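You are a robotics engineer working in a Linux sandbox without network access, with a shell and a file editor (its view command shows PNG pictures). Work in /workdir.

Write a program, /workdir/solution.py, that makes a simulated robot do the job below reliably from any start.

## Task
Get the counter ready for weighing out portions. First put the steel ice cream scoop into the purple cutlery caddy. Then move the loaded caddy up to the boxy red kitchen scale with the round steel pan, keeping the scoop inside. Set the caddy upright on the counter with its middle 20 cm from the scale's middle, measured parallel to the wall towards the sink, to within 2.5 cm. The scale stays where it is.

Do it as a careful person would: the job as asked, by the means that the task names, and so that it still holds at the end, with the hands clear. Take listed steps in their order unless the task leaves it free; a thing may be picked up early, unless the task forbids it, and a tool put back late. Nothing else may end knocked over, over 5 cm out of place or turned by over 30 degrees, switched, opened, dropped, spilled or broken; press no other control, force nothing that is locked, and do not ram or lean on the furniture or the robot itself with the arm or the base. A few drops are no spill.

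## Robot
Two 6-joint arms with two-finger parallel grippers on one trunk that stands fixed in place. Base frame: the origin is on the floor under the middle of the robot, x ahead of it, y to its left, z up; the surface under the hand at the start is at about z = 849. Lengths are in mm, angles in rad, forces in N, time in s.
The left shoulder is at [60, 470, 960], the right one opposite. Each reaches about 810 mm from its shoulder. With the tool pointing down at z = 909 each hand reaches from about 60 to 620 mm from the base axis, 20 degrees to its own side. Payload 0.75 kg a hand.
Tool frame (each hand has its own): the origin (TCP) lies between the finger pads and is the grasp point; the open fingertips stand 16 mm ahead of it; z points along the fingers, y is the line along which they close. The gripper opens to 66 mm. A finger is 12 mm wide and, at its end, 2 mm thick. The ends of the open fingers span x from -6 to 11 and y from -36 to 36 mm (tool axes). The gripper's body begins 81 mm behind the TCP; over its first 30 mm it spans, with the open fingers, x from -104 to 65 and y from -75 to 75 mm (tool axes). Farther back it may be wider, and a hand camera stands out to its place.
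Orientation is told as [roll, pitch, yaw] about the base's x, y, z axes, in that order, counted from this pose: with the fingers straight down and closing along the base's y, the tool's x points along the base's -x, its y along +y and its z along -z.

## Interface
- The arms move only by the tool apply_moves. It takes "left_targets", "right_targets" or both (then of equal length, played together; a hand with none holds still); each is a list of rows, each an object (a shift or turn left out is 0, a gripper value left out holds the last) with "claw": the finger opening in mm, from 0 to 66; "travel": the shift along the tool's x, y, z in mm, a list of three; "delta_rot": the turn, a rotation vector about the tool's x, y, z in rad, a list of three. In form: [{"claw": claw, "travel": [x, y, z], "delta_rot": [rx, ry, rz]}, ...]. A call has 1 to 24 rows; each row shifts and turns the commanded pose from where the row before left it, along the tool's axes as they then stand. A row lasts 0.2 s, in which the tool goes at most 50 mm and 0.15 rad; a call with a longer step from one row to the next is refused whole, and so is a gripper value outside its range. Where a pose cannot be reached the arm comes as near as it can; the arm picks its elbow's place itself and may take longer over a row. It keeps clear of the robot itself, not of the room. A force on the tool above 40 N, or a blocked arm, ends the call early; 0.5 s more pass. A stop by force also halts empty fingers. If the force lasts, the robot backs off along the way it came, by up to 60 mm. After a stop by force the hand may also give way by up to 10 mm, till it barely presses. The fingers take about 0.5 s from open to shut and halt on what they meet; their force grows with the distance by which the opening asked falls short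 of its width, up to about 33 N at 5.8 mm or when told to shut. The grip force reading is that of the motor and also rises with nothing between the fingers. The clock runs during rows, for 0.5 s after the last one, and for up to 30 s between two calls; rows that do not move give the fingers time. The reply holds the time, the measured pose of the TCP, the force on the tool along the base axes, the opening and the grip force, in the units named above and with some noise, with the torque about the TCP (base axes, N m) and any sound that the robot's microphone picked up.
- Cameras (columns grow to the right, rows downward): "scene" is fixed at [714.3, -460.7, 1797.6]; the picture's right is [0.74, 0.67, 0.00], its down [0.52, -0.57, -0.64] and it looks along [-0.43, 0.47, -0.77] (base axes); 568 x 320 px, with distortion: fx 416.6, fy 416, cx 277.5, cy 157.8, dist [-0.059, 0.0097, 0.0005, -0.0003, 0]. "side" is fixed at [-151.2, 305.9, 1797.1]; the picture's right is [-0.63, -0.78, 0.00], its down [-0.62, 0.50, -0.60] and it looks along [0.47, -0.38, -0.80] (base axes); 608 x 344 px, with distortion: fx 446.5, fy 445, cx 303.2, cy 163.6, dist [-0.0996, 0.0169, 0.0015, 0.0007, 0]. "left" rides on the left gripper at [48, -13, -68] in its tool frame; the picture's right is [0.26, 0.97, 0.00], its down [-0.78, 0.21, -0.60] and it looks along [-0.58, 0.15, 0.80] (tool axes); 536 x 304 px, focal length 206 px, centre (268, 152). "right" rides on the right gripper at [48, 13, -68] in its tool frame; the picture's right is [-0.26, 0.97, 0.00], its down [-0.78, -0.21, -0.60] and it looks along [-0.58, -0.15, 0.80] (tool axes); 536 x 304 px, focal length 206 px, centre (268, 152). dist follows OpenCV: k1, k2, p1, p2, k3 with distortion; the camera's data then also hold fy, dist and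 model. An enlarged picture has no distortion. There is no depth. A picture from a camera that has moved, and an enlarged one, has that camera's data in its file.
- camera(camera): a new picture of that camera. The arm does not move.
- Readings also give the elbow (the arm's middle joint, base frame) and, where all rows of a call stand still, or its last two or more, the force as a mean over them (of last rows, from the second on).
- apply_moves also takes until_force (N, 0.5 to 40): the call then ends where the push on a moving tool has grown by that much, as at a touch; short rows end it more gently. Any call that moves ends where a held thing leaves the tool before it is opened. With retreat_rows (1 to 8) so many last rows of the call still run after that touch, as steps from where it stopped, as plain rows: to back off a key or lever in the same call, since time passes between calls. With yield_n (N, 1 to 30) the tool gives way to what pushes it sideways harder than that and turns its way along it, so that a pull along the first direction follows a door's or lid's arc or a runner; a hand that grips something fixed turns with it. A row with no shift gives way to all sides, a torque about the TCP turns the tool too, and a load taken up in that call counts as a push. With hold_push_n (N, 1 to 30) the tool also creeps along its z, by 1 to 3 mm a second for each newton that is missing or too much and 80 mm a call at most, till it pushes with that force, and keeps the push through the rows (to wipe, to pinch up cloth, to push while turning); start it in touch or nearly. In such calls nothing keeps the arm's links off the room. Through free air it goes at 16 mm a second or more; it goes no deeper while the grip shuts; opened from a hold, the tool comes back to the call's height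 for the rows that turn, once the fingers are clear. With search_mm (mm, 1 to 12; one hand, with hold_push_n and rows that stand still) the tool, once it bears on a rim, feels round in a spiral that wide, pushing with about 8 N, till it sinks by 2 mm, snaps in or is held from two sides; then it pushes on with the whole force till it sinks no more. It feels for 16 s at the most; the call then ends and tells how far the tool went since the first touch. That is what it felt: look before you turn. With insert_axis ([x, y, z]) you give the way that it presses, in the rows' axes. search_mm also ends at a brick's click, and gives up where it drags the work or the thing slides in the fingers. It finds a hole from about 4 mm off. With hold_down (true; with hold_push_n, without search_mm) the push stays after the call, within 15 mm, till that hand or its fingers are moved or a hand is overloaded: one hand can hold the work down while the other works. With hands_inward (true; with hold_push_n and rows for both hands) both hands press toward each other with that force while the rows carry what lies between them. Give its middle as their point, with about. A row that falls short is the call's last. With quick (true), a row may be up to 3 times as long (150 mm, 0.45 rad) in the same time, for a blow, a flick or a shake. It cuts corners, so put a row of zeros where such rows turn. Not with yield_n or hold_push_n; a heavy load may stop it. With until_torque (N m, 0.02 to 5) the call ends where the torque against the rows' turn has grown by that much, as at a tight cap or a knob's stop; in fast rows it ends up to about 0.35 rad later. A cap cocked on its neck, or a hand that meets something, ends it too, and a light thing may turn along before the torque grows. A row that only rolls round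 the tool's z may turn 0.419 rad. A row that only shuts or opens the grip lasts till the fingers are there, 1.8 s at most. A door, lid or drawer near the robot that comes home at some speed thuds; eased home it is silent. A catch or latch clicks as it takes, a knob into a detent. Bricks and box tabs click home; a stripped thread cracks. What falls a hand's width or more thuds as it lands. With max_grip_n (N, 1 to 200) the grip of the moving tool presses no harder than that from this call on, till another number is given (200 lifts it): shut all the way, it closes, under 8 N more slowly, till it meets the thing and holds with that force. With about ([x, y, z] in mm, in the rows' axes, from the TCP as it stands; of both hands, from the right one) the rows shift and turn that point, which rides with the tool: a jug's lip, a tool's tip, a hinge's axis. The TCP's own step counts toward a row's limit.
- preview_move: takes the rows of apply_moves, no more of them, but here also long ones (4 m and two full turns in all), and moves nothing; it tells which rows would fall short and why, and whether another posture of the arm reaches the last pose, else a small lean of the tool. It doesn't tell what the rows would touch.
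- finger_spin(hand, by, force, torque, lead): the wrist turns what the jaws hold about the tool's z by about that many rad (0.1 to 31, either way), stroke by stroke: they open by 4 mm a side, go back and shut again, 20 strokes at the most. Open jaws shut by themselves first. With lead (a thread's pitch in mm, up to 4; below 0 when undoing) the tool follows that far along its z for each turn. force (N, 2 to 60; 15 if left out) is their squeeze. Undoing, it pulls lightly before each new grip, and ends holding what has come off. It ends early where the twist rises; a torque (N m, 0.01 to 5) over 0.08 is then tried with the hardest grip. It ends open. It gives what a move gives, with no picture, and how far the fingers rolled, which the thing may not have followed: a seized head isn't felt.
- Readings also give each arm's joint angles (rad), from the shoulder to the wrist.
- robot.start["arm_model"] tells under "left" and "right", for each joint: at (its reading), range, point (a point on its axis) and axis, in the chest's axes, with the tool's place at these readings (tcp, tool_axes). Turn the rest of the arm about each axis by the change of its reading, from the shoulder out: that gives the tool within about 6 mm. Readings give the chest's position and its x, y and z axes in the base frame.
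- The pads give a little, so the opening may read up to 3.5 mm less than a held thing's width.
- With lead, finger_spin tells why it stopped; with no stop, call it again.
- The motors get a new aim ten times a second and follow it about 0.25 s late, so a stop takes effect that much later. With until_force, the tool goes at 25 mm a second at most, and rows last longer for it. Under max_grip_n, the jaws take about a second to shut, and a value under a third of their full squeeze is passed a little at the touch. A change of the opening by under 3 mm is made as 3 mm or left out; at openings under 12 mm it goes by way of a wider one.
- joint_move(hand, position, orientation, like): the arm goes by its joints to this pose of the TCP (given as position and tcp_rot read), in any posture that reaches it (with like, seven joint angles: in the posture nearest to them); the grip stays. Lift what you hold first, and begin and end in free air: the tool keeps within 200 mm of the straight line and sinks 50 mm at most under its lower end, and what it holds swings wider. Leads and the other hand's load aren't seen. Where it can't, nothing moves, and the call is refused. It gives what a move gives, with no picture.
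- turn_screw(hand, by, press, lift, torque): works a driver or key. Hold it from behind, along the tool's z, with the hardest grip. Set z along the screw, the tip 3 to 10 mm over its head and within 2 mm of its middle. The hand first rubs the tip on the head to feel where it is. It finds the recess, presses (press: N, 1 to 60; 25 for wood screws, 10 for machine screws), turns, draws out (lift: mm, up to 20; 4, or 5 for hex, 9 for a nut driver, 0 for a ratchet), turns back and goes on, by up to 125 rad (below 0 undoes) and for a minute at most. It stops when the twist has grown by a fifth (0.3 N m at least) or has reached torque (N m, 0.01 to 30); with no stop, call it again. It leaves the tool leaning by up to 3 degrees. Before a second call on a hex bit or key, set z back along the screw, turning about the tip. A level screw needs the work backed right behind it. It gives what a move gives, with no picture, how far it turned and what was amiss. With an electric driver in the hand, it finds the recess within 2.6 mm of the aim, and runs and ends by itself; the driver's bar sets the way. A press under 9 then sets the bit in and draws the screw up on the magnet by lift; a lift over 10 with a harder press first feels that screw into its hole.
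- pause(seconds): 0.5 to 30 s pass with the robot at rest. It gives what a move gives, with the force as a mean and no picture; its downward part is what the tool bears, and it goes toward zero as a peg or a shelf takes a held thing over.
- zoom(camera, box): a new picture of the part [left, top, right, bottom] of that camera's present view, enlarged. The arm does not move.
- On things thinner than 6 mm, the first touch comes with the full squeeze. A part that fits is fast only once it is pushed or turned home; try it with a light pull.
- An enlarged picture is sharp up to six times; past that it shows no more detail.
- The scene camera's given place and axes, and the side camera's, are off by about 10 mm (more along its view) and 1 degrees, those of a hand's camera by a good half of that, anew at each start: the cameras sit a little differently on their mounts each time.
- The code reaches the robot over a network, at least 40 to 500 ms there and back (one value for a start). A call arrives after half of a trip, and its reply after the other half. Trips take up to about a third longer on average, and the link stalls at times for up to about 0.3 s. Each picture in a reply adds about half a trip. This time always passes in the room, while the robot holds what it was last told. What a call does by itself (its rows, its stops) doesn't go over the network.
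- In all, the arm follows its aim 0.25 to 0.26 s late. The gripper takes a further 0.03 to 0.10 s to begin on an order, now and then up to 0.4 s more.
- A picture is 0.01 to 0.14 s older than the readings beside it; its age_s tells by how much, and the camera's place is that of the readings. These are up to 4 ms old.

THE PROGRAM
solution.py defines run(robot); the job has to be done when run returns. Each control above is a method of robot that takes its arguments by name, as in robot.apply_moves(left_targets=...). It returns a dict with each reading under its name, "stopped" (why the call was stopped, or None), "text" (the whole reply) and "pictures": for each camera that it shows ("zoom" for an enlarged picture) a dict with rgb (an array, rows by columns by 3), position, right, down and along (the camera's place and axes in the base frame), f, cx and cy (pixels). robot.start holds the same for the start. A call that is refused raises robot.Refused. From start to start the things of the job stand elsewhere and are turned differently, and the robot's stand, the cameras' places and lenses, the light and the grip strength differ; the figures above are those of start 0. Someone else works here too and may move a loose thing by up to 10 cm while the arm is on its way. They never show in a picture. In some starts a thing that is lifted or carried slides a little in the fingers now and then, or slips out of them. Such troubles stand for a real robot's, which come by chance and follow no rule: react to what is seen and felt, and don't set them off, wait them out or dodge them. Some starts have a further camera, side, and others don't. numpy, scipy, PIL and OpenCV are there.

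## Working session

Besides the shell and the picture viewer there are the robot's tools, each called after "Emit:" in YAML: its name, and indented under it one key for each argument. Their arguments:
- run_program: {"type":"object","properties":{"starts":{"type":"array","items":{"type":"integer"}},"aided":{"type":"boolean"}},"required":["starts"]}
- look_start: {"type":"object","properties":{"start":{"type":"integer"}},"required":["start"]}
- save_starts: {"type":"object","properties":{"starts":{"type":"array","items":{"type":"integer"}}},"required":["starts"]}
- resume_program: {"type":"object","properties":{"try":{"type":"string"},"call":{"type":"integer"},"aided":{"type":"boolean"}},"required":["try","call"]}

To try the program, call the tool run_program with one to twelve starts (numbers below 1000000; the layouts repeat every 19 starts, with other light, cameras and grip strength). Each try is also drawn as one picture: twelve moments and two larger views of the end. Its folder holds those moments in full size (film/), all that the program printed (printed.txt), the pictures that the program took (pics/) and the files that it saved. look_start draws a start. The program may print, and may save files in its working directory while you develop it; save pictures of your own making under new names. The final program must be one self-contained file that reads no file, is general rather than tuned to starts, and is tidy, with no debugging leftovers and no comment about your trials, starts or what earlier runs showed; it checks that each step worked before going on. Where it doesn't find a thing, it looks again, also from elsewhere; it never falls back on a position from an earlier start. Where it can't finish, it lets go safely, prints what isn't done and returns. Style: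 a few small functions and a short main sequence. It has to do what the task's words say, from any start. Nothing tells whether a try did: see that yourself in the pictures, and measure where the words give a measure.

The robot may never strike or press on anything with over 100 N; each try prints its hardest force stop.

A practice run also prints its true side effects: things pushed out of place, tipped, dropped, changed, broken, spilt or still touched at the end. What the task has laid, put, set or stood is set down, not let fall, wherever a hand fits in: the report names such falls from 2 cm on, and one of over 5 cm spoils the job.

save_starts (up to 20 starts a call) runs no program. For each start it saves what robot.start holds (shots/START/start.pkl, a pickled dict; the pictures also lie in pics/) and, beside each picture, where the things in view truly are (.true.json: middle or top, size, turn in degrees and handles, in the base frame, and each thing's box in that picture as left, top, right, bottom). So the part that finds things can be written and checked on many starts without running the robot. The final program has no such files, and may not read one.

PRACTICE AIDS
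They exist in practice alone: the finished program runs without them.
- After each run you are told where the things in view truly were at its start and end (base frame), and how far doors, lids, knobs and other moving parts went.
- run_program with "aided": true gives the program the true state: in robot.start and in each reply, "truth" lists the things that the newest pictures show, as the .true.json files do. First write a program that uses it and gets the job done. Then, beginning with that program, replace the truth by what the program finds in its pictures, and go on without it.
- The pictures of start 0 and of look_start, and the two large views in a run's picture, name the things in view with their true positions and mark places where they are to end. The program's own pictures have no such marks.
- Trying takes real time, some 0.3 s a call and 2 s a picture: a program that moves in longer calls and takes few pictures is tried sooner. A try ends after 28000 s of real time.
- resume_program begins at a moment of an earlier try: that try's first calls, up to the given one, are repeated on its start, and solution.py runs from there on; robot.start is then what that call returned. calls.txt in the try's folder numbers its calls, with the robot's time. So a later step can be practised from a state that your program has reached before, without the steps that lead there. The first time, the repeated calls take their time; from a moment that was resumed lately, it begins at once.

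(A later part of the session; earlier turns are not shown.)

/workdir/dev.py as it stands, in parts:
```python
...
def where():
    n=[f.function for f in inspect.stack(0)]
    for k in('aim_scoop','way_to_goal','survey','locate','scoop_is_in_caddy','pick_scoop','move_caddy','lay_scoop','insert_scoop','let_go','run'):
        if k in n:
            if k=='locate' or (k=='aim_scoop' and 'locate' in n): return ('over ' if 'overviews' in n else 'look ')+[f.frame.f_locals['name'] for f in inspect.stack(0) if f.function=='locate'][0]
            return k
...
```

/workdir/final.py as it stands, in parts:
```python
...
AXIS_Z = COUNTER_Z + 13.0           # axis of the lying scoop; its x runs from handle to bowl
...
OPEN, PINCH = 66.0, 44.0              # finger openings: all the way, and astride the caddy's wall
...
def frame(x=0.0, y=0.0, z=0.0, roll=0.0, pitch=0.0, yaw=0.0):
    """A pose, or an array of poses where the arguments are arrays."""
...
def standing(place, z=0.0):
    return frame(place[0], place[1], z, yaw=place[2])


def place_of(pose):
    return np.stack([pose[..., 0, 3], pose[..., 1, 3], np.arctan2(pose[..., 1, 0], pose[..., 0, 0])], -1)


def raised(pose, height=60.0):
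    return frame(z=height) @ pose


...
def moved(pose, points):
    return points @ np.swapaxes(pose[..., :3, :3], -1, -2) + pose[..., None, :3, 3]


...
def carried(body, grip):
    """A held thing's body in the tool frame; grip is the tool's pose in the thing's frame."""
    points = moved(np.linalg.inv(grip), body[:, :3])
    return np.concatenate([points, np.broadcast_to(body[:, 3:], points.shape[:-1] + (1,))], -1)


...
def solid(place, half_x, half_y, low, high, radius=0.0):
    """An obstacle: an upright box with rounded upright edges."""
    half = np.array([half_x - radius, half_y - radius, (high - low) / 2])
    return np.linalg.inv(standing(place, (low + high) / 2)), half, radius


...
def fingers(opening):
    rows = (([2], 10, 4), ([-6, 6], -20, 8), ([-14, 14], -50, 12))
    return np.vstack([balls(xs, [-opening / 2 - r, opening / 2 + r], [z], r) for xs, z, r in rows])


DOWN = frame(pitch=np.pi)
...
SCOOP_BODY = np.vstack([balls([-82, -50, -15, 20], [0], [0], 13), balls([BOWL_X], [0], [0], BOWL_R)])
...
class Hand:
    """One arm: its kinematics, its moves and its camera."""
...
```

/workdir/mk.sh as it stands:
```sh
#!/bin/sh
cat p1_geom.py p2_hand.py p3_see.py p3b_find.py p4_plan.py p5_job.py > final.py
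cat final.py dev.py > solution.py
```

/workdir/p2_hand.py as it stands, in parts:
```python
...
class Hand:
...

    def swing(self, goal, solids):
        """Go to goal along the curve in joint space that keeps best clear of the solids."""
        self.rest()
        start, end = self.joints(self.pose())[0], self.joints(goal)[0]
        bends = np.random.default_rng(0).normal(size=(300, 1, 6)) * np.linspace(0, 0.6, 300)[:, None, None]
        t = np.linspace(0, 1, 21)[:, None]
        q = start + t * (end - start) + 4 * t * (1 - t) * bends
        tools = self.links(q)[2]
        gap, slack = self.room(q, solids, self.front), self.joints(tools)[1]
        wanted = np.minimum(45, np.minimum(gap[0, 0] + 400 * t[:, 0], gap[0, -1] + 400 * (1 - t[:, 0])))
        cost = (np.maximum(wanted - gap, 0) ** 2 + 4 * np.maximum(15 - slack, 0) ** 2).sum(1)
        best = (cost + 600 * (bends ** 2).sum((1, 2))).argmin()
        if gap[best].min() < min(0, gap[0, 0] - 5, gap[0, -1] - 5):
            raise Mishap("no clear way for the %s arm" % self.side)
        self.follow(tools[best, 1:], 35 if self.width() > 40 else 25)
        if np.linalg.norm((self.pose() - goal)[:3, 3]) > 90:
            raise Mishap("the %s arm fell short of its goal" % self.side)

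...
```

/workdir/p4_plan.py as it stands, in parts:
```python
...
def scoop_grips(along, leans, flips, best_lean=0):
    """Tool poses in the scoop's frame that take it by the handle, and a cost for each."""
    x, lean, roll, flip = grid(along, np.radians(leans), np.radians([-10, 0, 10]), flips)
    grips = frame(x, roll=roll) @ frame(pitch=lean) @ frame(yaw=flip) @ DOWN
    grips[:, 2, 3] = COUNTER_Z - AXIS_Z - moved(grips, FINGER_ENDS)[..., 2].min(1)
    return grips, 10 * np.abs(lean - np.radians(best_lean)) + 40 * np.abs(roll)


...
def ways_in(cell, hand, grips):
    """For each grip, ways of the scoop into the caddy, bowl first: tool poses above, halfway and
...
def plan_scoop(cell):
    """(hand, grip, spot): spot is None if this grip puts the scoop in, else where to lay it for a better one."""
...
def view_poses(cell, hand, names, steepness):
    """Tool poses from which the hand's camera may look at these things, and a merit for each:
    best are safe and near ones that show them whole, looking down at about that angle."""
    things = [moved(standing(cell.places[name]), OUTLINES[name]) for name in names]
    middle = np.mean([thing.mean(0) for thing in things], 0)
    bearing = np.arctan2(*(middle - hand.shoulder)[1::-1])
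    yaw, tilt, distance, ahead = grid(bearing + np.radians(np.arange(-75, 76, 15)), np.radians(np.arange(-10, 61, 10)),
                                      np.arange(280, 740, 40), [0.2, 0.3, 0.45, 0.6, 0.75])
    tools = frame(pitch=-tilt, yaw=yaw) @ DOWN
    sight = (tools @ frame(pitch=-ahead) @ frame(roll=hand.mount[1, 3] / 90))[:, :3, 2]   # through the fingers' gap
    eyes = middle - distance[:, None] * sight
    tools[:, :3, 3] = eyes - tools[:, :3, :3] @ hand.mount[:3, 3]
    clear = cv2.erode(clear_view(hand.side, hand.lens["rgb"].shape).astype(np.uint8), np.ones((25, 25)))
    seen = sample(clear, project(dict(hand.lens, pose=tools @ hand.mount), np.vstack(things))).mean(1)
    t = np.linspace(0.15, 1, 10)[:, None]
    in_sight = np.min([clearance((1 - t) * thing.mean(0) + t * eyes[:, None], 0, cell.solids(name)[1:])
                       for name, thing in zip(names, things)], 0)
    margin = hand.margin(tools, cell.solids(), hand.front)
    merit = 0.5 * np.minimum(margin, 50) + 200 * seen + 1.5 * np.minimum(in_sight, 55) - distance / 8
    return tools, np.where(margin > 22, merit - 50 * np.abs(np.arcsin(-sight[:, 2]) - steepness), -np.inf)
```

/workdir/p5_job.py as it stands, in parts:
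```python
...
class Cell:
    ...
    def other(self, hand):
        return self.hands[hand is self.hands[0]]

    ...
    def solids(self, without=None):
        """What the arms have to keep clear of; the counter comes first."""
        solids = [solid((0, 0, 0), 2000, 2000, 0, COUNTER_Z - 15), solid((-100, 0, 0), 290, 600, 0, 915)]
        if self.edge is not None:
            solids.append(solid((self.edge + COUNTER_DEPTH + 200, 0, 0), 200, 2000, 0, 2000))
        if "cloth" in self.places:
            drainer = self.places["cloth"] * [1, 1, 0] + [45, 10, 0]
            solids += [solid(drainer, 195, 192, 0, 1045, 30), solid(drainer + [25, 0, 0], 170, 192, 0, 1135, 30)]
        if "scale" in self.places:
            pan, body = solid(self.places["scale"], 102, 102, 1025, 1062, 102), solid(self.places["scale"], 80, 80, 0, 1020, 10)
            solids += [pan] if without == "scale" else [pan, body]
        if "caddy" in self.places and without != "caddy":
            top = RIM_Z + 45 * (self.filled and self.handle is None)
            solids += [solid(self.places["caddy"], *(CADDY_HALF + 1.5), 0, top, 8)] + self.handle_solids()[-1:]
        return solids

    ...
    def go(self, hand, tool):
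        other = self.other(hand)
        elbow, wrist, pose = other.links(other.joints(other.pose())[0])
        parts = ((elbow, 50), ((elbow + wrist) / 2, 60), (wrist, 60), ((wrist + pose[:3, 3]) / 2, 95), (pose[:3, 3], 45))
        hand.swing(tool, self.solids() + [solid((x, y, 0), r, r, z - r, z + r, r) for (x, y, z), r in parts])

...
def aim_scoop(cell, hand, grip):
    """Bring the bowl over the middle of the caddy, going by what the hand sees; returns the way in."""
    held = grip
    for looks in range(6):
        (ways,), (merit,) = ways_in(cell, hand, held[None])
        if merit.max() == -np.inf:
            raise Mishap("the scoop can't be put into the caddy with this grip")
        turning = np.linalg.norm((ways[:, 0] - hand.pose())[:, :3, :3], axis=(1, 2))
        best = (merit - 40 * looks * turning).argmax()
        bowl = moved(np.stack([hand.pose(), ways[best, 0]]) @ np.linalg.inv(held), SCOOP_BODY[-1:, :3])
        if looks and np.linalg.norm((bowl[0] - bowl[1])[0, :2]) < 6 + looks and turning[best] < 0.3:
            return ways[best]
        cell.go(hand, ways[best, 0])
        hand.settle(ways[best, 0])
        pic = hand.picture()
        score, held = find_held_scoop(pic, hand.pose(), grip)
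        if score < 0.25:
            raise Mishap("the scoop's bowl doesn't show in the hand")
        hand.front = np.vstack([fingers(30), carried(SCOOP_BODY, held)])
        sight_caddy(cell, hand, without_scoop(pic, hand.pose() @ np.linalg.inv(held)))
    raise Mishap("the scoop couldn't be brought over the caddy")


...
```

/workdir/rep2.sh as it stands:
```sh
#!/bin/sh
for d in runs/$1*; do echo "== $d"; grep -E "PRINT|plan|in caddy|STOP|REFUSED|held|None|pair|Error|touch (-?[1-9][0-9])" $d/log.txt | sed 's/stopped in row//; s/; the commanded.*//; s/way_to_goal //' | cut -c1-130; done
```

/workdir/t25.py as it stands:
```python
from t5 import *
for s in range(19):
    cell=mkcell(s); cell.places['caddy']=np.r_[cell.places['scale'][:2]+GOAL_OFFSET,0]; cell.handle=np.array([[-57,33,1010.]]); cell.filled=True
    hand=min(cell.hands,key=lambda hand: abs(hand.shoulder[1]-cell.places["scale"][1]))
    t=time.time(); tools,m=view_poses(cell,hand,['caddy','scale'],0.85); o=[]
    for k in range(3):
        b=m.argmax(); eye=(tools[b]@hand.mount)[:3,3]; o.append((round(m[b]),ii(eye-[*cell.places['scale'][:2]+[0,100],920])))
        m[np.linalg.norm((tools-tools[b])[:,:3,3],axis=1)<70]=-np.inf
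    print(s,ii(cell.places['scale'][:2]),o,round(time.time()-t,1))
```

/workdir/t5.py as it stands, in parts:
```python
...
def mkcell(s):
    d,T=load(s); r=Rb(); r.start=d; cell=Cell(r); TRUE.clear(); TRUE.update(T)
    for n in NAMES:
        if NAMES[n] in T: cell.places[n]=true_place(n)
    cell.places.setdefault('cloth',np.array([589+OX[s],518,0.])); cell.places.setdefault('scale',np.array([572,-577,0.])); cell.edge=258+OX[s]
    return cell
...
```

View /workdir/v/a.png

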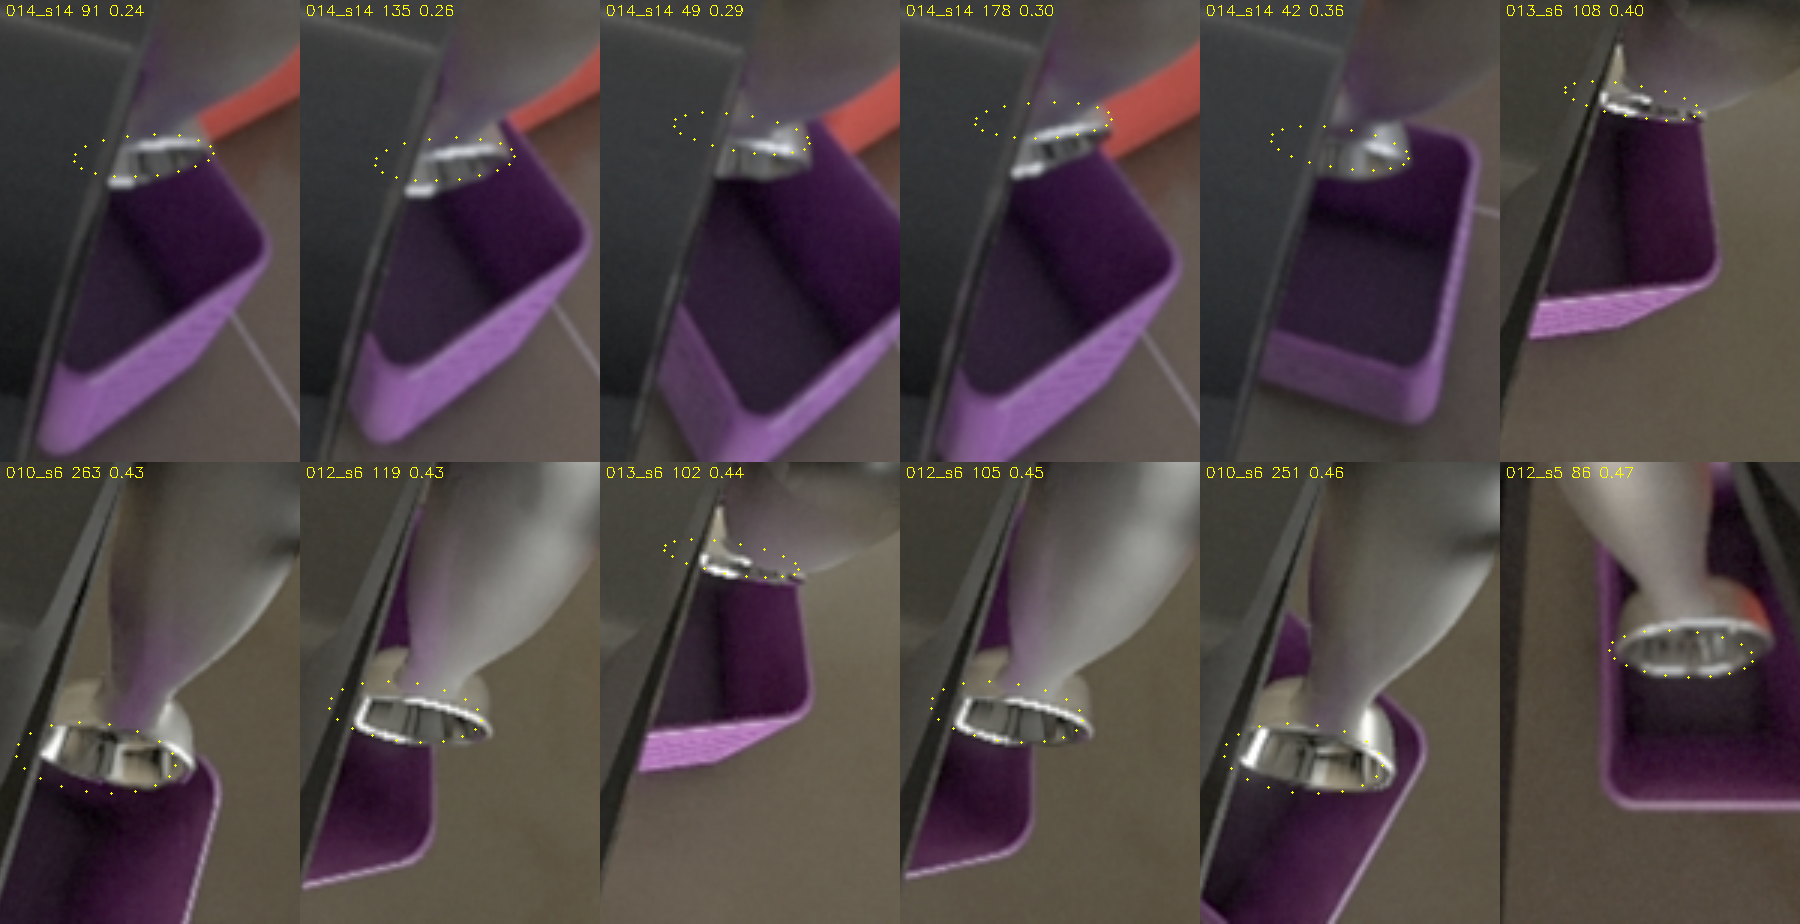

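```bash
cd /workdir; python - <<'E'
s=open('p5_job.py').read()
s=s.replace('''        if "scale" in self.places:
            pan, body = solid(self.places["scale"], 102, 102, 1025, 1062, 102), solid(self.places["scale"], 80, 80, 0, 1020, 10)
            solids += [pan] if without == "scale" else [pan, body]
''','''        if "scale" in self.places and without != "scale":
            scale = self.places["scale"]
            solids += [solid(scale, 80, 80, 0, 1020, 10), solid(scale, 102, 102, 1025, 1062, 102)]
''').replace("if score < 0.25:","if score < 0.15:")
open('p5_job.py','w').write(s)
s=open('p4_plan.py').read()
s=s.replace('''    return tools, np.where(margin > 22, merit - 50''','''    if "scale" in names:   # its pan hides it from above
        x, y, z = (eyes - things[names.index("scale")].mean(0)).T
        merit -= 250 * np.maximum(np.arctan2(z, np.hypot(x, y)) - 0.87, 0)
    return tools, np.where(margin > 22, merit - 50''')
s=s.replace("return grips, 10 * np.abs(lean - np.radians(best_lean)) + 40 * np.abs(roll)","return grips, 15 * np.abs(lean - np.radians(best_lean)) + 40 * np.abs(roll)")
open('p4_plan.py','w').write(s)
E
./mk.sh; python t25.py | cut -c1-100; cat > t28.py <<'E'
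# where does the held scoop travel?
from t5 import *
def setpose(hand,tool):
    from scipy.spatial.transform import Rotation as Ro
    r=dict(hand.reading); r[hand.side+'_position']=tool[:3,3].tolist(); r[hand.side+'_tcp_rot']=Ro.from_matrix((tool@DOWN)[:3,:3]).as_euler('xyz').tolist(); r[hand.side+'_width']=26; hand.reading=r
P=[]
Hand.rest=lambda s:None
def fol(s,path,step): P.append(path); setpose(s,path[-1])
Hand.follow=fol
def trip(cell,hand,grip,goal):
    scoop=standing(cell.places['scoop'],AXIS_Z); setpose(hand,raised(scoop@grip,70))
    swung=[frame(grip[0,3],pitch=a)@frame(-grip[0,3]) for a in(0,.25,.5)]
    hand.front=np.vstack([fingers(30)]+[carried(SCOOP_BODY,np.linalg.inv(p)@grip) for p in swung]); hand.origin=scoop@grip
    o=cell.other(hand); side=-np.sign(o.shoulder[1]); setpose(o,frame(*(o.shoulder+[190,side*84,235]),pitch=-.55,yaw=side*.7)@DOWN)
    cell.go(hand,goal); c=(P[-1]@np.linalg.inv(grip))[:,:3,3]; hand.origin=None; hand.front=fingers(OPEN)
    return f"{hand.side[0]} minx {c[:,0].min()-cell.edge:.0f} (ends {c[0,0]-cell.edge:.0f},{c[-1,0]-cell.edge:.0f}) maxy {c[:,1].max():.0f} maxz {c[:,2].max()-849:.0f}"
for s in range(19):
    cell=mkcell(s); out=[]
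    hand,grip,spot=plan_scoop(cell)
    if spot is not None:
        out.append(trip(cell,hand,grip,raised(spot@grip,70))); cell.places['scoop']=place_of(spot); hand,grip,spot=plan_scoop(cell)
    w,m=ways_in(cell,hand,grip[None]); out.append(trip(cell,hand,grip,w[0,m[0].argmax(),0])); print(s,*out,sep=' | ')
E
python t28.py
```

```text
0 [420, -384] [(199, [-222, 7, 303]), (197, [-188, 2, 227]), (195, [-314, -88, 315])] 0.2
1 [467, -425] [(203, [-298, -131, 316]), (198, [-267, 40, 367]), (196, [-239, 31, 287])] 0.1
2 [572, -577] [(204, [-365, -121, 370]), (202, [-265, 236, 343]), (199, [-381, -137, 277])] 0.1
3 [517, -414] [(207, [-302, -122, 315]), (207, [-357, -145, 369]), (198, [-294, -36, 288])] 0.1
4 [542, -442] [(207, [-364, -124, 369]), (201, [-380, -140, 277]), (197, [-262, 57, 316])] 0.1
5 [645, -337] [(204, [-494, -99, 414]), (202, [-320, -154, 343]), (202, [-374, -179, 396])] 0.1
6 [471, -333] [(205, [-361, -132, 370]), (197, [-214, -15, 258]), (197, [-263, 51, 317])] 0.1
7 [621, -339] [(202, [-493, -103, 414]), (202, [-372, -183, 396]), (201, [-319, -157, 342])] 0.1
8 [572, -486] [(203, [-375, -86, 369]), (202, [-245, 19, 335]), (197, [-214, 12, 257])] 0.1
9 [491, -520] [(206, [-103, 226, 280]), (202, [-294, -139, 316]), (198, [-216, 163, 366])] 0.1
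10 [536, -508] [(202, [-264, 280, 306]), (200, [-299, 190, 343]), (199, [-244, 19, 336])] 0.1
11 [639, -350] [(204, [-494, -96, 415]), (202, [-320, -152, 343]), (202, [-374, -178, 397])] 0.1
12 [533, -511] [(200, [-318, -158, 343]), (200, [-296, 196, 343]), (199, [-244, 25, 335])] 0.1
13 [558, -399] [(207, [-356, -147, 369]), (205, [-301, -124, 315]), (198, [-402, -177, 298])] 0.1
14 [592, -329] [(197, [-214, 8, 257]), (196, [-401, -101, 397]), (194, [-362, -201, 397])] 0.1
15 [455, -543] [(213, [-104, 255, 309]), (206, [-242, 300, 306]), (203, [-183, 242, 338])] 0.1
16 [572, -577] [(202, [-365, -122, 370]), (202, [-266, 235, 343]), (198, [-237, 130, 367])] 0.1
17 [424, -387] [(197, [-214, -2, 258]), (196, [-245, 2, 336]), (188, [-288, 68, 289])] 0.1
18 [537, -309] [(207, [-365, -119, 370]), (197, [-382, -135, 277]), (197, [-261, 60, 317])] 0.1
0 | l minx 101 (ends 134,101) maxy 231 maxz 329
1 | l minx 130 (ends 238,130) maxy 227 maxz 145 | l minx 162 (ends 162,244) maxy 142 maxz 355
2 | l minx 220 (ends 268,220) maxy 203 maxz 202 | l minx 224 (ends 229,224) maxy 195 maxz 332
3 | r minx 78 (ends 78,275) maxy 136 maxz 351
4 | l minx 100 (ends 262,100) maxy 115 maxz 190 | r minx 119 (ends 119,217) maxy 101 maxz 338
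5 | l minx 100 (ends 131,100) maxy 131 maxz 194 | r minx 116 (ends 116,152) maxy 129 maxz 322
6 | l minx 13 (ends 91,70) maxy 182 maxz 173 | l minx 78 (ends 78,267) maxy 181 maxz 294
7 | l minx 160 (ends 184,160) maxy 204 maxz 191 | l minx 95 (ends 169,97) maxy 161 maxz 326
8 | l minx 61 (ends 200,70) maxy 171 maxz 190 | r minx 68 (ends 68,170) maxy 148 maxz 301
9 | l minx 74 (ends 150,74) maxy 108 maxz 340
10 | l minx 70 (ends 276,70) maxy 178 maxz 194 | l minx 96 (ends 96,113) maxy 176 maxz 340
11 | l minx 134 (ends 212,134) maxy 203 maxz 373
12 | l minx 51 (ends 190,51) maxy 142 maxz 305
13 | l minx 70 (ends 213,70) maxy 145 maxz 201 | r minx 80 (ends 80,131) maxy 146 maxz 322
14 | l minx 156 (ends 218,156) maxy 144 maxz 341
15 | l minx 100 (ends 289,100) maxy 119 maxz 195 | r minx 111 (ends 111,179) maxy 127 maxz 314
16 | l minx 128 (ends 128,130) maxy 191 maxz 148 | l minx 76 (ends 166,76) maxy 128 maxz 390
17 | l minx 124 (ends 124,170) maxy 60 maxz 308
18 | l minx 130 (ends 153,130) maxy 214 maxz 182 | l minx 119 (ends 148,122) maxy 181 maxz 319
```

```bash
cd /workdir; python - <<'E'
s=open('p2_hand.py').read()
s=s.replace('''    def swing(self, goal, solids):
        """Go to goal along the curve in joint space that keeps best clear of the solids."""''','''    def swing(self, goal, solids, edge):
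        """Go to goal along the curve in joint space that keeps best clear of the solids, and that
        keeps the scoop, if it is held, from passing over the counter's edge."""''')
s=s.replace('''        best = (cost + 600 * (bends ** 2).sum((1, 2))).argmin()
''','''        if self.origin is not None:
            cost += 0.3 * (np.maximum(edge + 40 - moved(tools, self.front[:, :3])[..., 0].min(-1), 0) ** 2).sum(1)
        best = (cost + 600 * (bends ** 2).sum((1, 2))).argmin()
''')
open('p2_hand.py','w').write(s)
s=open('p5_job.py').read()
s=s.replace("z - r, z + r, r) for (x, y, z), r in parts])","z - r, z + r, r) for (x, y, z), r in parts], self.edge)")
open('p5_job.py','w').write(s)
E
./mk.sh; python t28.py | awk 'NR==1||NR==7||NR==9||NR==10||NR==13'
```

```text
0 | l minx 101 (ends 134,101) maxy 231 maxz 329
6 | l minx 70 (ends 104,70) maxy 182 maxz 143 | l minx 78 (ends 78,267) maxy 181 maxz 294
8 | l minx 70 (ends 216,70) maxy 194 maxz 136 | r minx 87 (ends 87,170) maxy 138 maxz 295
9 | l minx 74 (ends 150,74) maxy 108 maxz 340
12 | l minx 51 (ends 240,51) maxy 163 maxz 319
```

Emit:
run_program:
  starts: [19,20,21,22,23,24,26,33]
  aided: true

```text
start 19: the program ran to its end; ended at 228 s after 148 calls; force stops 0; side effects: none; picture: runs/016_start19/film.png
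truly, at the start (base frame, mm): ice cream scoop middle [374.0, 267.0, 862.0], turned 11.0 degrees; purple cutlery caddy middle [336.0, 29.0, 915.0], turned 0.0 degrees; tiled counter top [540.0, -500.0, 850.0], turned 0.0 degrees; scale pan middle [420.0, -384.0, 1047.0], slid to -0.0 (shut -2.0, open 16.0); dial scale middle [420.0, -388.0, 934.0], turned 0.0 degrees
truly, at the end (base frame, mm): ice cream scoop middle [420.0, -189.0, 923.0], turned -73.0 degrees; purple cutlery caddy middle [418.0, -192.0, 915.0], turned -46.0 degrees; tiled counter top [540.0, -500.0, 850.0], turned 0.0 degrees; scale pan middle [420.0, -384.0, 1047.0], slid to -0.0 (shut -2.0, open 16.0); dial scale middle [420.0, -388.0, 934.0], turned 0.0 degrees; drainer cover middle [539.0, 578.0, 1071.0], turned to -0.0 degrees (shut 0.0, open 112.0); blue dish cloth middle [589.0, 568.0, 1112.0], its own corners [[459.0, 428.0, 1038.0], [745.0, 428.0, 1127.0], [745.0, 705.0, 1125.0], [460.0, 704.0, 1042.0]], 86% lying open
truly, parts that move: scale pan slides from -2 (shut) to 16 (open) mm: -0 at the start, -0 to -0 on the way, -0 at the end; drainer cover turns from 0 (shut) to 112 (open) degrees: -0 at the start, -0 to -0 on the way, -0 at the end; scale needle turns from 0 (shut) to 350 (open) degrees: 0 at the start, 0 to 0 on the way, 0 at the end

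start 20: the program ran to its end; ended at 517 s after 348 calls; force stops 0; side effects: none; picture: runs/016_start20/film.png
truly, at the start (base frame, mm): ice cream scoop middle [494.0, 235.0, 862.0], turned -148.0 degrees; purple cutlery caddy middle [525.0, -41.0, 915.0], turned 0.0 degrees; scale pan middle [467.0, -425.0, 1047.0], slid to -0.0 (shut -2.0, open 16.0); dial scale middle [467.0, -429.0, 934.0], turned 0.0 degrees
truly, at the end (base frame, mm): ice cream scoop middle [469.0, -212.0, 924.0], turned -24.0 degrees; purple cutlery caddy middle [469.0, -215.0, 915.0], turned 1.0 degrees; scale pan middle [467.0, -425.0, 1047.0], slid to -0.0 (shut -2.0, open 16.0); dial scale middle [467.0, -429.0, 934.0], turned 0.0 degrees; drainer cover middle [539.0, 578.0, 1071.0], turned to -0.0 degrees (shut 0.0, open 112.0); blue dish cloth middle [589.0, 568.0, 1112.0], its own corners [[459.0, 428.0, 1038.0], [745.0, 428.0, 1127.0], [745.0, 705.0, 1125.0], [460.0, 704.0, 1042.0]], 86% lying open
truly, parts that move: scale pan slides from -2 (shut) to 16 (open) mm: -0 at the start, -0 to -0 on the way, -0 at the end; drainer cover turns from 0 (shut) to 112 (open) degrees: -0 at the start, -0 to -0 on the way, -0 at the end; scale needle turns from 0 (shut) to 350 (open) degrees: 0 at the start, 0 to 0 on the way, 0 at the end

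start 21: the program ran to its end; ended at 270 s after 147 calls; force stops 0; side effects: drainer was pushed out of place; blue cloth was pushed out of place; picture: runs/016_start21/film.png
truly, at the start (base frame, mm): ice cream scoop middle [566.0, 213.0, 862.0], turned -79.0 degrees; purple cutlery caddy middle [555.0, -14.0, 915.0], turned 0.0 degrees; drainer cover middle [589.0, 528.0, 1071.0], turned to -0.0 degrees (shut 0.0, open 112.0); blue dish cloth middle [639.0, 518.0, 1112.0], its own corners [[509.0, 378.0, 1038.0], [795.0, 378.0, 1127.0], [795.0, 655.0, 1125.0], [510.0, 654.0, 1042.0]], 86% lying open
truly, at the end (base frame, mm): ice cream scoop middle [576.0, -374.0, 925.0], turned -65.0 degrees; purple cutlery caddy middle [573.0, -377.0, 915.0], turned -43.0 degrees; tiled counter top [590.0, -550.0, 850.0], turned 0.0 degrees; scale pan middle [572.0, -577.0, 1047.0], slid to -0.0 (shut -2.0, open 16.0); drainer cover middle [596.0, 604.0, 1071.0], turned to -0.0 degrees (shut 0.0, open 112.0); blue dish cloth middle [641.0, 591.0, 1111.0], its own corners [[510.0, 451.0, 1032.0], [792.0, 445.0, 1127.0], [802.0, 725.0, 1125.0], [518.0, 731.0, 1036.0]], 86% lying open; dial scale middle [572.0, -581.0, 934.0], turned 0.0 degrees
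truly, parts that move: drainer cover turns from 0 (shut) to 112 (open) degrees: -0 at the start, -0 to -0 on the way, -0 at the end; scale pan slides from -2 (shut) to 16 (open) mm: -0 at the start, -0 to -0 on the way, -0 at the end; hot water pot lid turns from 0 (shut) to 80 (open) degrees: -0 at the start, -0 to -0 on the way, -0 at the end; hot water pump plate slides from 0 (shut) to 22 (open) mm: -0 at the start, -0 to -0 on the way, -0 at the end; scale needle turns from 0 (shut) to 350 (open) degrees: 0 at the start, 0 to 0 on the way, 0 at the end

start 22: the program ran to its end; ended at 251 s after 158 calls; force stops 0; side effects: none; picture: runs/016_start22/film.png
truly, at the start (base frame, mm): ice cream scoop middle [307.0, 122.0, 862.0], turned 117.0 degrees; purple cutlery caddy middle [556.0, -76.0, 915.0], turned 0.0 degrees; drainer cover middle [539.0, 478.0, 1071.0], turned to -0.0 degrees (shut 0.0, open 112.0); blue dish cloth middle [589.0, 468.0, 1112.0], its own corners [[459.0, 328.0, 1038.0], [745.0, 328.0, 1127.0], [745.0, 605.0, 1125.0], [460.0, 604.0, 1042.0]], 86% lying open; scale pan middle [517.0, -414.0, 1047.0], slid to -0.0 (shut -2.0, open 16.0); covered dish drainer middle [638.0, 478.0, 990.0], turned 0.0 degrees; dial scale middle [517.0, -418.0, 934.0], turned 0.0 degrees
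truly, at the end (base frame, mm): ice cream scoop middle [513.0, -205.0, 925.0], turned -24.0 degrees; purple cutlery caddy middle [515.0, -211.0, 915.0], turned 1.0 degrees; tiled counter top [540.0, -600.0, 850.0], turned 0.0 degrees; scale pan middle [517.0, -414.0, 1047.0], slid to -0.0 (shut -2.0, open 16.0); drainer cover middle [539.0, 478.0, 1071.0], turned to -0.0 degrees (shut 0.0, open 112.0); blue dish cloth middle [589.0, 468.0, 1112.0], its own corners [[459.0, 328.0, 1038.0], [745.0, 328.0, 1127.0], [745.0, 605.0, 1125.0], [460.0, 604.0, 1042.0]], 86% lying open; dial scale middle [517.0, -418.0, 934.0], turned 0.0 degrees
truly, parts that move: drainer cover turns from 0 (shut) to 112 (open) degrees: -0 at the start, -0 to -0 on the way, -0 at the end; scale pan slides from -2 (shut) to 16 (open) mm: -0 at the start, -0 to -0 on the way, -0 at the end; scale needle turns from 0 (shut) to 350 (open) degrees: 0 at the start, 0 to 0 on the way, 0 at the end

start 23: the program ran to its end; ended at 328 s after 231 calls; force stops 0; side effects: none; picture: runs/016_start23/film.png
truly, at the start (base frame, mm): ice cream scoop middle [619.0, 123.0, 862.0], turned 145.0 degrees; purple cutlery caddy middle [598.0, -142.0, 915.0], turned 0.0 degrees; drainer cover middle [639.0, 478.0, 1071.0], turned to -0.0 degrees (shut 0.0, open 112.0); scale pan middle [542.0, -442.0, 1047.0], slid to -0.0 (shut -2.0, open 16.0); blue dish cloth middle [689.0, 468.0, 1112.0], its own corners [[559.0, 328.0, 1038.0], [845.0, 328.0, 1127.0], [845.0, 605.0, 1125.0], [560.0, 604.0, 1042.0]], 86% lying open; dial scale middle [542.0, -446.0, 934.0], turned 0.0 degrees
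truly, at the end (base frame, mm): ice cream scoop middle [548.0, -228.0, 925.0], turned -19.0 degrees; purple cutlery caddy middle [548.0, -236.0, 915.0], turned 2.0 degrees; tiled counter top [640.0, -600.0, 850.0], turned 0.0 degrees; scale pan middle [542.0, -442.0, 1047.0], slid to -0.0 (shut -2.0, open 16.0); dial scale middle [542.0, -446.0, 934.0], turned 0.0 degrees; drainer cover middle [639.0, 478.0, 1071.0], turned to -0.0 degrees (shut 0.0, open 112.0)
truly, parts that move: drainer cover turns from 0 (shut) to 112 (open) degrees: -0 at the start, -0 to -0 on the way, -0 at the end; scale pan slides from -2 (shut) to 16 (open) mm: -0 at the start, -0 to -0 on the way, -0 at the end

start 24: the program ran to its end; ended at 243 s after 152 calls; force stops 0; side effects: none; picture: runs/016_start24/film.png
truly, at the start (base frame, mm): ice cream scoop middle [481.0, 103.0, 862.0], turned 134.0 degrees; purple cutlery caddy middle [533.0, -169.0, 915.0], turned 0.0 degrees; tiled counter top [640.0, -550.0, 850.0], turned 0.0 degrees; drainer cover middle [639.0, 528.0, 1071.0], turned to -0.0 degrees (shut 0.0, open 112.0); scale pan middle [645.0, -337.0, 1047.0], slid to -0.0 (shut -2.0, open 16.0); blue dish cloth middle [689.0, 518.0, 1112.0], its own corners [[559.0, 378.0, 1038.0], [845.0, 378.0, 1127.0], [845.0, 655.0, 1125.0], [560.0, 654.0, 1042.0]], 86% lying open; dial scale middle [645.0, -341.0, 934.0], turned 0.0 degrees
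truly, at the end (base frame, mm): ice cream scoop middle [647.0, -128.0, 925.0], turned -46.0 degrees; purple cutlery caddy middle [646.0, -131.0, 915.0], turned -18.0 degrees; tiled counter top [640.0, -550.0, 850.0], turned 0.0 degrees; scale pan middle [645.0, -337.0, 1047.0], slid to -0.0 (shut -2.0, open 16.0); drainer cover middle [639.0, 528.0, 1071.0], turned to -0.0 degrees (shut 0.0, open 112.0)
truly, parts that move: drainer cover turns from 0 (shut) to 112 (open) degrees: -0 at the start, -0 to -0 on the way, -0 at the end; scale pan slides from -2 (shut) to 16 (open) mm: -0 at the start, -0 to -0 on the way, -0 at the end; scale needle turns from 0 (shut) to 350 (open) degrees: 0 at the start, 0 to 0 on the way, 0 at the end

start 26: the program ran to its end; ended at 262 s after 167 calls; force stops 0; side effects: none; picture: runs/016_start26/film.png
truly, at the start (base frame, mm): ice cream scoop middle [481.0, 211.0, 862.0], turned 112.0 degrees; purple cutlery caddy middle [428.0, -43.0, 915.0], turned 0.0 degrees; scale pan middle [621.0, -339.0, 1047.0], slid to -0.0 (shut -2.0, open 16.0)
truly, at the end (base frame, mm): ice cream scoop middle [614.0, -136.0, 925.0], turned -25.0 degrees; purple cutlery caddy middle [614.0, -138.0, 915.0], turned 3.0 degrees; tiled counter top [590.0, -550.0, 850.0], turned 0.0 degrees; drainer cover middle [589.0, 528.0, 1071.0], turned to -0.0 degrees (shut 0.0, open 112.0); scale pan middle [621.0, -339.0, 1047.0], slid to -0.0 (shut -2.0, open 16.0); blue dish cloth middle [639.0, 518.0, 1112.0], its own corners [[509.0, 378.0, 1038.0], [795.0, 378.0, 1127.0], [795.0, 655.0, 1125.0], [510.0, 654.0, 1042.0]], 86% lying open; dial scale middle [621.0, -343.0, 934.0], turned 0.0 degrees
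truly, parts that move: scale pan slides from -2 (shut) to 16 (open) mm: -0 at the start, -0 to -0 on the way, -0 at the end; drainer cover turns from 0 (shut) to 112 (open) degrees: -0 at the start, -0 to -0 on the way, -0 at the end

start 33: the program ran to its end; ended at 178 s after 114 calls; force stops 0; side effects: none; picture: runs/016_start33/film.png
truly, at the start (base frame, mm): ice cream scoop middle [516.0, 155.0, 862.0], turned -30.0 degrees; purple cutlery caddy middle [487.0, -181.0, 915.0], turned 0.0 degrees; drainer cover middle [589.0, 528.0, 1071.0], turned to -0.0 degrees (shut 0.0, open 112.0); blue dish cloth middle [639.0, 518.0, 1112.0], its own corners [[509.0, 378.0, 1038.0], [795.0, 378.0, 1127.0], [795.0, 655.0, 1125.0], [510.0, 654.0, 1042.0]], 86% lying open; scale pan middle [592.0, -329.0, 1047.0], slid to -0.0 (shut -2.0, open 16.0)
truly, at the end (base frame, mm): ice cream scoop middle [592.0, -122.0, 924.0], turned -49.0 degrees; purple cutlery caddy middle [592.0, -124.0, 915.0], turned -22.0 degrees; tiled counter top [590.0, -550.0, 850.0], turned 0.0 degrees; scale pan middle [592.0, -329.0, 1047.0], slid to -0.0 (shut -2.0, open 16.0); drainer cover middle [589.0, 528.0, 1071.0], turned to -0.0 degrees (shut 0.0, open 112.0); blue dish cloth middle [639.0, 518.0, 1112.0], its own corners [[509.0, 378.0, 1038.0], [795.0, 378.0, 1127.0], [795.0, 655.0, 1125.0], [510.0, 654.0, 1042.0]], 86% lying open; dial scale middle [592.0, -333.0, 934.0], turned 0.0 degrees
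truly, parts that move: drainer cover turns from 0 (shut) to 112 (open) degrees: -0 at the start, -0 to -0 on the way, -0 at the end; scale pan slides from -2 (shut) to 16 (open) mm: -0 at the start, -0 to -0 on the way, -0 at the end
```

```bash
cd /workdir; ./rep2.sh 016 | grep -v "^plan\|pair .* c[123][0-9] "
```

```text
== runs/016_start19
46 aim_scoop left held 0.54 swing -2 ('bowl-caddy',[-7,-4])
60 aim_scoop left held 0.66 swing -2 ('bowl-caddy',[-6,5])
84 in caddy True [-49,38,984] ('herr',[1,16,0],'S[332,33,923] y-27 t49 C[332,29,915] y0 t0')
137 in caddy True [-60,20,990] ('herr',[-9,3,6],'S[420,-189,923] y-73 t49 C[418,-192,915] y-46 t0')
148 PRINT Done.
== runs/016_start20
27 PRINT Trying again: the scoop no longer lies where it was seen
53 STOP  3 (left hand): the held thing left the tool
53 PRINT Trying again:  3 (left hand): the held thing left the tool
132 aim_scoop left held 0.71 swing 2 ('bowl-caddy',[21,-15])
137 aim_scoop left held 0.73 swing 2 ('bowl-caddy',[-5,2])
145 aim_scoop left held 0.68 swing 2 ('bowl-caddy',[5,0])
153 aim_scoop left held 0.70 swing 2 ('bowl-caddy',[-14,-1])
160 aim_scoop left held 0.73 swing 2 ('bowl-caddy',[7,1])
166 aim_scoop left held 0.72 swing 2 ('bowl-caddy',[-10,-1])
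166 PRINT Trying again: the scoop couldn't be brought over the caddy
205 STOP  7 (left hand): the held thing left the tool
205 PRINT Trying again:  7 (left hand): the held thing left the tool
243 aim_scoop left held 0.55 swing 3 ('bowl-caddy',[26,-12])
249 aim_scoop left held 0.58 swing 3 ('bowl-caddy',[11,2])
257 aim_scoop left held 0.59 swing 3 ('bowl-caddy',[-6,2])
263 aim_scoop left held 0.61 swing -4 ('bowl-caddy',[-3,5])
271 aim_scoop left held 0.57 swing -8 ('bowl-caddy',[-6,1])
291 in caddy True [-60,31,990] ('herr',[4,-2,6],'S[523,-33,925] y-21 t130 C[523,-41,915] y0 t0')
340 in caddy True [-56,38,992] ('herr',[22,5,11],'S[469,-212,924] y-24 t132 C[469,-215,915] y1 t0')
348 PRINT Done.
== runs/016_start21
24 STOP  6 (left hand): the arm was blocked
24 PRINT Trying again:  6 (left hand): the arm was blocked
36 STOP  6 (left hand): the arm was blocked
36 PRINT Trying again:  6 (left hand): the arm was blocked
61 aim_scoop left held 0.69 swing 1 ('bowl-caddy',[-10,-5])
69 aim_scoop left held 0.73 swing 1 ('bowl-caddy',[-7,3])
90 in caddy True [-63,27,999] ('herr',[-13,-10,18],'S[547,-11,924] y-24 t133 C[548,-15,915] y1 t0')
139 in caddy True [-53,31,995] ('herr',[0,9,12],'S[576,-374,925] y-65 t130 C[573,-377,915] y-43 t0')
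147 PRINT Done.
== runs/016_start22
43 aim_scoop right held 0.67 swing 3 ('bowl-caddy',[5,5])
64 in caddy True [-56,38,992] ('herr',[10,6,-8],'S[529,-54,931] y-24 t72 C[545,-70,915] y-1 t0')
111 in caddy True [-65,36,1002] ('herr',[-11,6,14],'S[520,-189,925] y-23 t70 C[523,-196,915] y1 t0')
150 in caddy True [-63,37,986] ('herr',[-4,8,-1],'S[513,-205,925] y-24 t70 C[515,-211,915] y1 t0')
158 PRINT Done.
== runs/016_start23
25 PRINT Trying again: the scoop can't be brought to the caddy from where it lies
35 PRINT Trying again: the scoop can't be brought to the caddy from where it lies
45 PRINT Trying again: the scoop can't be brought to the caddy from where it lies
69 pick_scoop touch 10
70 PRINT Trying again: the fingers didn't close on the scoop's handle
146 aim_scoop right held 0.49 swing 1 ('bowl-caddy',[-26,0])
153 aim_scoop right held 0.55 swing 0 ('bowl-caddy',[-4,-7])
161 insert_scoop touch -11
174 in caddy True [-60,31,990] ('herr',[-6,-13,5],'S[596,-133,925] y-20 t130 C[597,-141,915] y1 t0')
220 in caddy True [-65,36,1002] ('herr',[-15,-4,18],'S[548,-228,925] y-19 t130 C[548,-236,915] y2 t0')
231 PRINT Done.
== runs/016_start24
81 aim_scoop right held 0.62 swing 1 ('bowl-caddy',[-12,9])
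86 aim_scoop right held 0.61 swing 1 ('bowl-caddy',[-25,-1])
93 insert_scoop touch -12
104 in caddy True [-54,35,1000] ('herr',[-13,3,17],'S[531,-169,925] y-26 t131 C[531,-174,915] y2 t0')
144 in caddy True [-47,39,998] ('herr',[-6,4,16],'S[647,-128,925] y-46 t132 C[646,-131,915] y-18 t0')
152 PRINT Done.
== runs/016_start26
24 PRINT Trying again: the scoop no longer lies where it was seen
95 aim_scoop left held 0.71 swing 2 ('bowl-caddy',[-12,3])
99 aim_scoop left held 0.72 swing 1 ('bowl-caddy',[-3,5])
119 in caddy True [-56,38,992] ('herr',[-12,6,8],'S[420,-35,925] y-25 t131 C[421,-41,915] y1 t0')
159 in caddy True [-56,32,1003] ('herr',[-11,4,21],'S[614,-136,925] y-25 t136 C[614,-138,915] y3 t0')
167 PRINT Done.
== runs/016_start33
38 aim_scoop left held 0.80 swing -3 ('bowl-caddy',[-5,-2])
45 aim_scoop left held 0.77 swing -6 ('bowl-caddy',[-4,10])
68 in caddy True [-56,32,1003] ('herr',[-5,-1,22],'S[485,-176,924] y-29 t136 C[485,-178,915] y-2 t0')
96 move_caddy touch 20
106 in caddy True [-53,31,995] ('herr',[-1,-3,14],'S[592,-122,924] y-49 t136 C[592,-124,915] y-22 t0')
114 PRINT Done.
```

```bash
cd /workdir; head -16 runs/016_start21/log.txt | cut -c1-230; echo; head -32 runs/016_start23/log.txt | cut -c1-150; echo; grep aim_scoop runs/016_start20/log.txt | cut -c1-100
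```

```text
8 survey edge 310.0 ('caddy',('e',[-1,-14,-9])) ('scale',('e',[-12,1,0])) ('cloth',('e',[-11,149,1]))
11 look scale right scale (('e',[-3,3,0]),'sh0.66 c15')
16 look caddy left caddy (('e',[-5,-6,0]),'sh0.98 c7')
19 over scoop left scoop 0.49 ('e',[8,-23,1])
22 look scoop left scoop 0.65 ('e',[-2,-13,1])
plan left [-62,0,6] [0.5,0,-0.87] x [-1,0,0] None
24 STOP stopped in row 6 (left hand): the arm was blocked; the commanded pose is now the measured  [-12.9,2.7,-5] [-0.3,-1.7,-2.8]
24 PRINT Trying again: stopped in row 6 (left hand): the arm was blocked; the commanded pose is now the measured one
29 look caddy right caddy (('e',[-9,10,2]),'sh0.99 c8')
34 look scoop left scoop 0.65 ('e',[4,-13,1])
plan left [-62,0,6] [0.5,0,-0.87] x [-1,0,0] None
36 STOP stopped in row 6 (left hand): the arm was blocked; the commanded pose is now the measured  [-14.3,2.6,-6.2] [-0.5,-0.5,-3.9]
36 PRINT Trying again: stopped in row 6 (left hand): the arm was blocked; the commanded pose is now the measured one
39 look caddy left caddy (('e',[-5,-7,0]),'sh0.98 c5')
42 look scoop left scoop 0.65 ('e',[8,-17,1])
plan left [-62,0,6] [0.5,0,-0.87] x [-1,0,0] None

11 survey edge 370.0 ('caddy',('e',[-3,0,1])) ('scale',('e',[5,5,0])) ('cloth',('e',[40,12,-1]))
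16 look scale right scale (('e',[-3,-6,0]),'sh0.66 c10')
19 look caddy right caddy (('e',[-3,-12,0]),'sh0.98 c8')
22 over scoop left scoop 0.75 ('e',[9,-5,-1])
25 look scoop left scoop 0.71 ('e',[17,-11,-1])
25 PRINT Trying again: the scoop can't be brought to the caddy from where it lies
30 look caddy right caddy (('e',[-3,-13,0]),'sh0.98 c7')
35 look scoop left scoop 0.67 ('e',[21,-13,-1])
35 PRINT Trying again: the scoop can't be brought to the caddy from where it lies
40 look caddy right caddy (('e',[-3,-12,0]),'sh0.98 c7')
45 look scoop left scoop 0.68 ('e',[21,-11,-1])
45 PRINT Trying again: the scoop can't be brought to the caddy from where it lies
50 look caddy right caddy (('e',[-4,-12,0]),'sh0.98 c8')
55 look scoop left scoop 0.72 ('e',[17,-7,-1])
plan left [-20,0,6] [-0.64,0,-0.77] x [1,0,-1] [[500,0.5],[115.6,0.9]]
61 pick_scoop left scoop 0.77 ('e',[20,-20,-4])
64 pick_scoop l claw 56 w55.9 [647,96,914] lag-11 S[572,106,862] y141 t1 C[598,-142,915] y0 t0
69 pick_scoop touch 10
70 pick_scoop l claw 0 w0.0 [646,97,871] lag-11 S[570,102,862] y138 t0 C[598,-142,915] y0 t0
70 PRINT Trying again: the fingers didn't close on the scoop's handle
71 let_go l claw 0 w0.0 [646,97,871] lag-11 S[570,102,862] y138 t0 C[598,-142,915] y0 t0
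81 look caddy right caddy (('e',[-3,-11,1]),'sh0.98 c8')
86 look scoop left scoop 0.75 ('e',[2,-8,-2])
plan left [-20,0,6] [-0.64,0,-0.77] x [1,0,-1] [[470,0.5],[87.3,0.9]]
90 pick_scoop left scoop 0.76 ('e',[6,-14,1])
92 pick_scoop l claw 56 w55.9 [583,81,911] lag-10 S[570,102,862] y138 t0 C[598,-142,915] y0 t0
96 pick_scoop touch 1
97 pick_scoop l claw 0 w26.3 [586,74,870] lag-5 S[568,100,862] y136 t1 C[598,-142,915] y0 t0
106 lay_scoop touch 3
107 lay_scoop l claw 50 w50.3 [460,71,871] lag-5 S[476,97,862] y60 t1 C[598,-142,915] y0 t0
116 look caddy right caddy (('e',[-4,-12,0]),'sh0.98 c9')
121 look scoop left scoop 0.78 ('e',[-4,-4,0])

132 aim_scoop left held 0.71 swing 2 ('bowl-caddy',[21,-15])
132 aim_scoop left caddy (('e',[-13,3,-4]),'sh0.87 c16')
137 aim_scoop left held 0.73 swing 2 ('bowl-caddy',[-5,2])
137 aim_scoop left caddy (('e',[-1,0,-4]),'sh0.88 c9')
145 aim_scoop left held 0.68 swing 2 ('bowl-caddy',[5,0])
145 aim_scoop left caddy (('e',[-18,0,-3]),'sh0.89 c14')
153 aim_scoop left held 0.70 swing 2 ('bowl-caddy',[-14,-1])
153 aim_scoop left caddy (('e',[0,1,-4]),'sh0.81 c10')
160 aim_scoop left held 0.73 swing 2 ('bowl-caddy',[7,1])
160 aim_scoop left caddy (('e',[-16,0,-3]),'sh0.91 c13')
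166 aim_scoop left held 0.72 swing 2 ('bowl-caddy',[-10,-1])
166 aim_scoop left caddy (('e',[0,0,-5]),'sh0.83 c11')
243 aim_scoop left held 0.55 swing 3 ('bowl-caddy',[26,-12])
243 aim_scoop left caddy (('e',[1,3,-2]),'sh0.88 c8')
249 aim_scoop left held 0.58 swing 3 ('bowl-caddy',[11,2])
249 aim_scoop left caddy (('e',[-15,2,1]),'sh0.88 c14')
257 aim_scoop left held 0.59 swing 3 ('bowl-caddy',[-6,2])
257 aim_scoop left caddy (('e',[0,5,-1]),'sh0.67 c9')
263 aim_scoop left held 0.61 swing -4 ('bowl-caddy',[-3,5])
263 aim_scoop left caddy (('e',[0,2,-1]),'sh0.70 c10')
271 aim_scoop left held 0.57 swing -8 ('bowl-caddy',[-6,1])
271 aim_scoop left caddy (('e',[-5,3,-1]),'sh0.75 c5')
```

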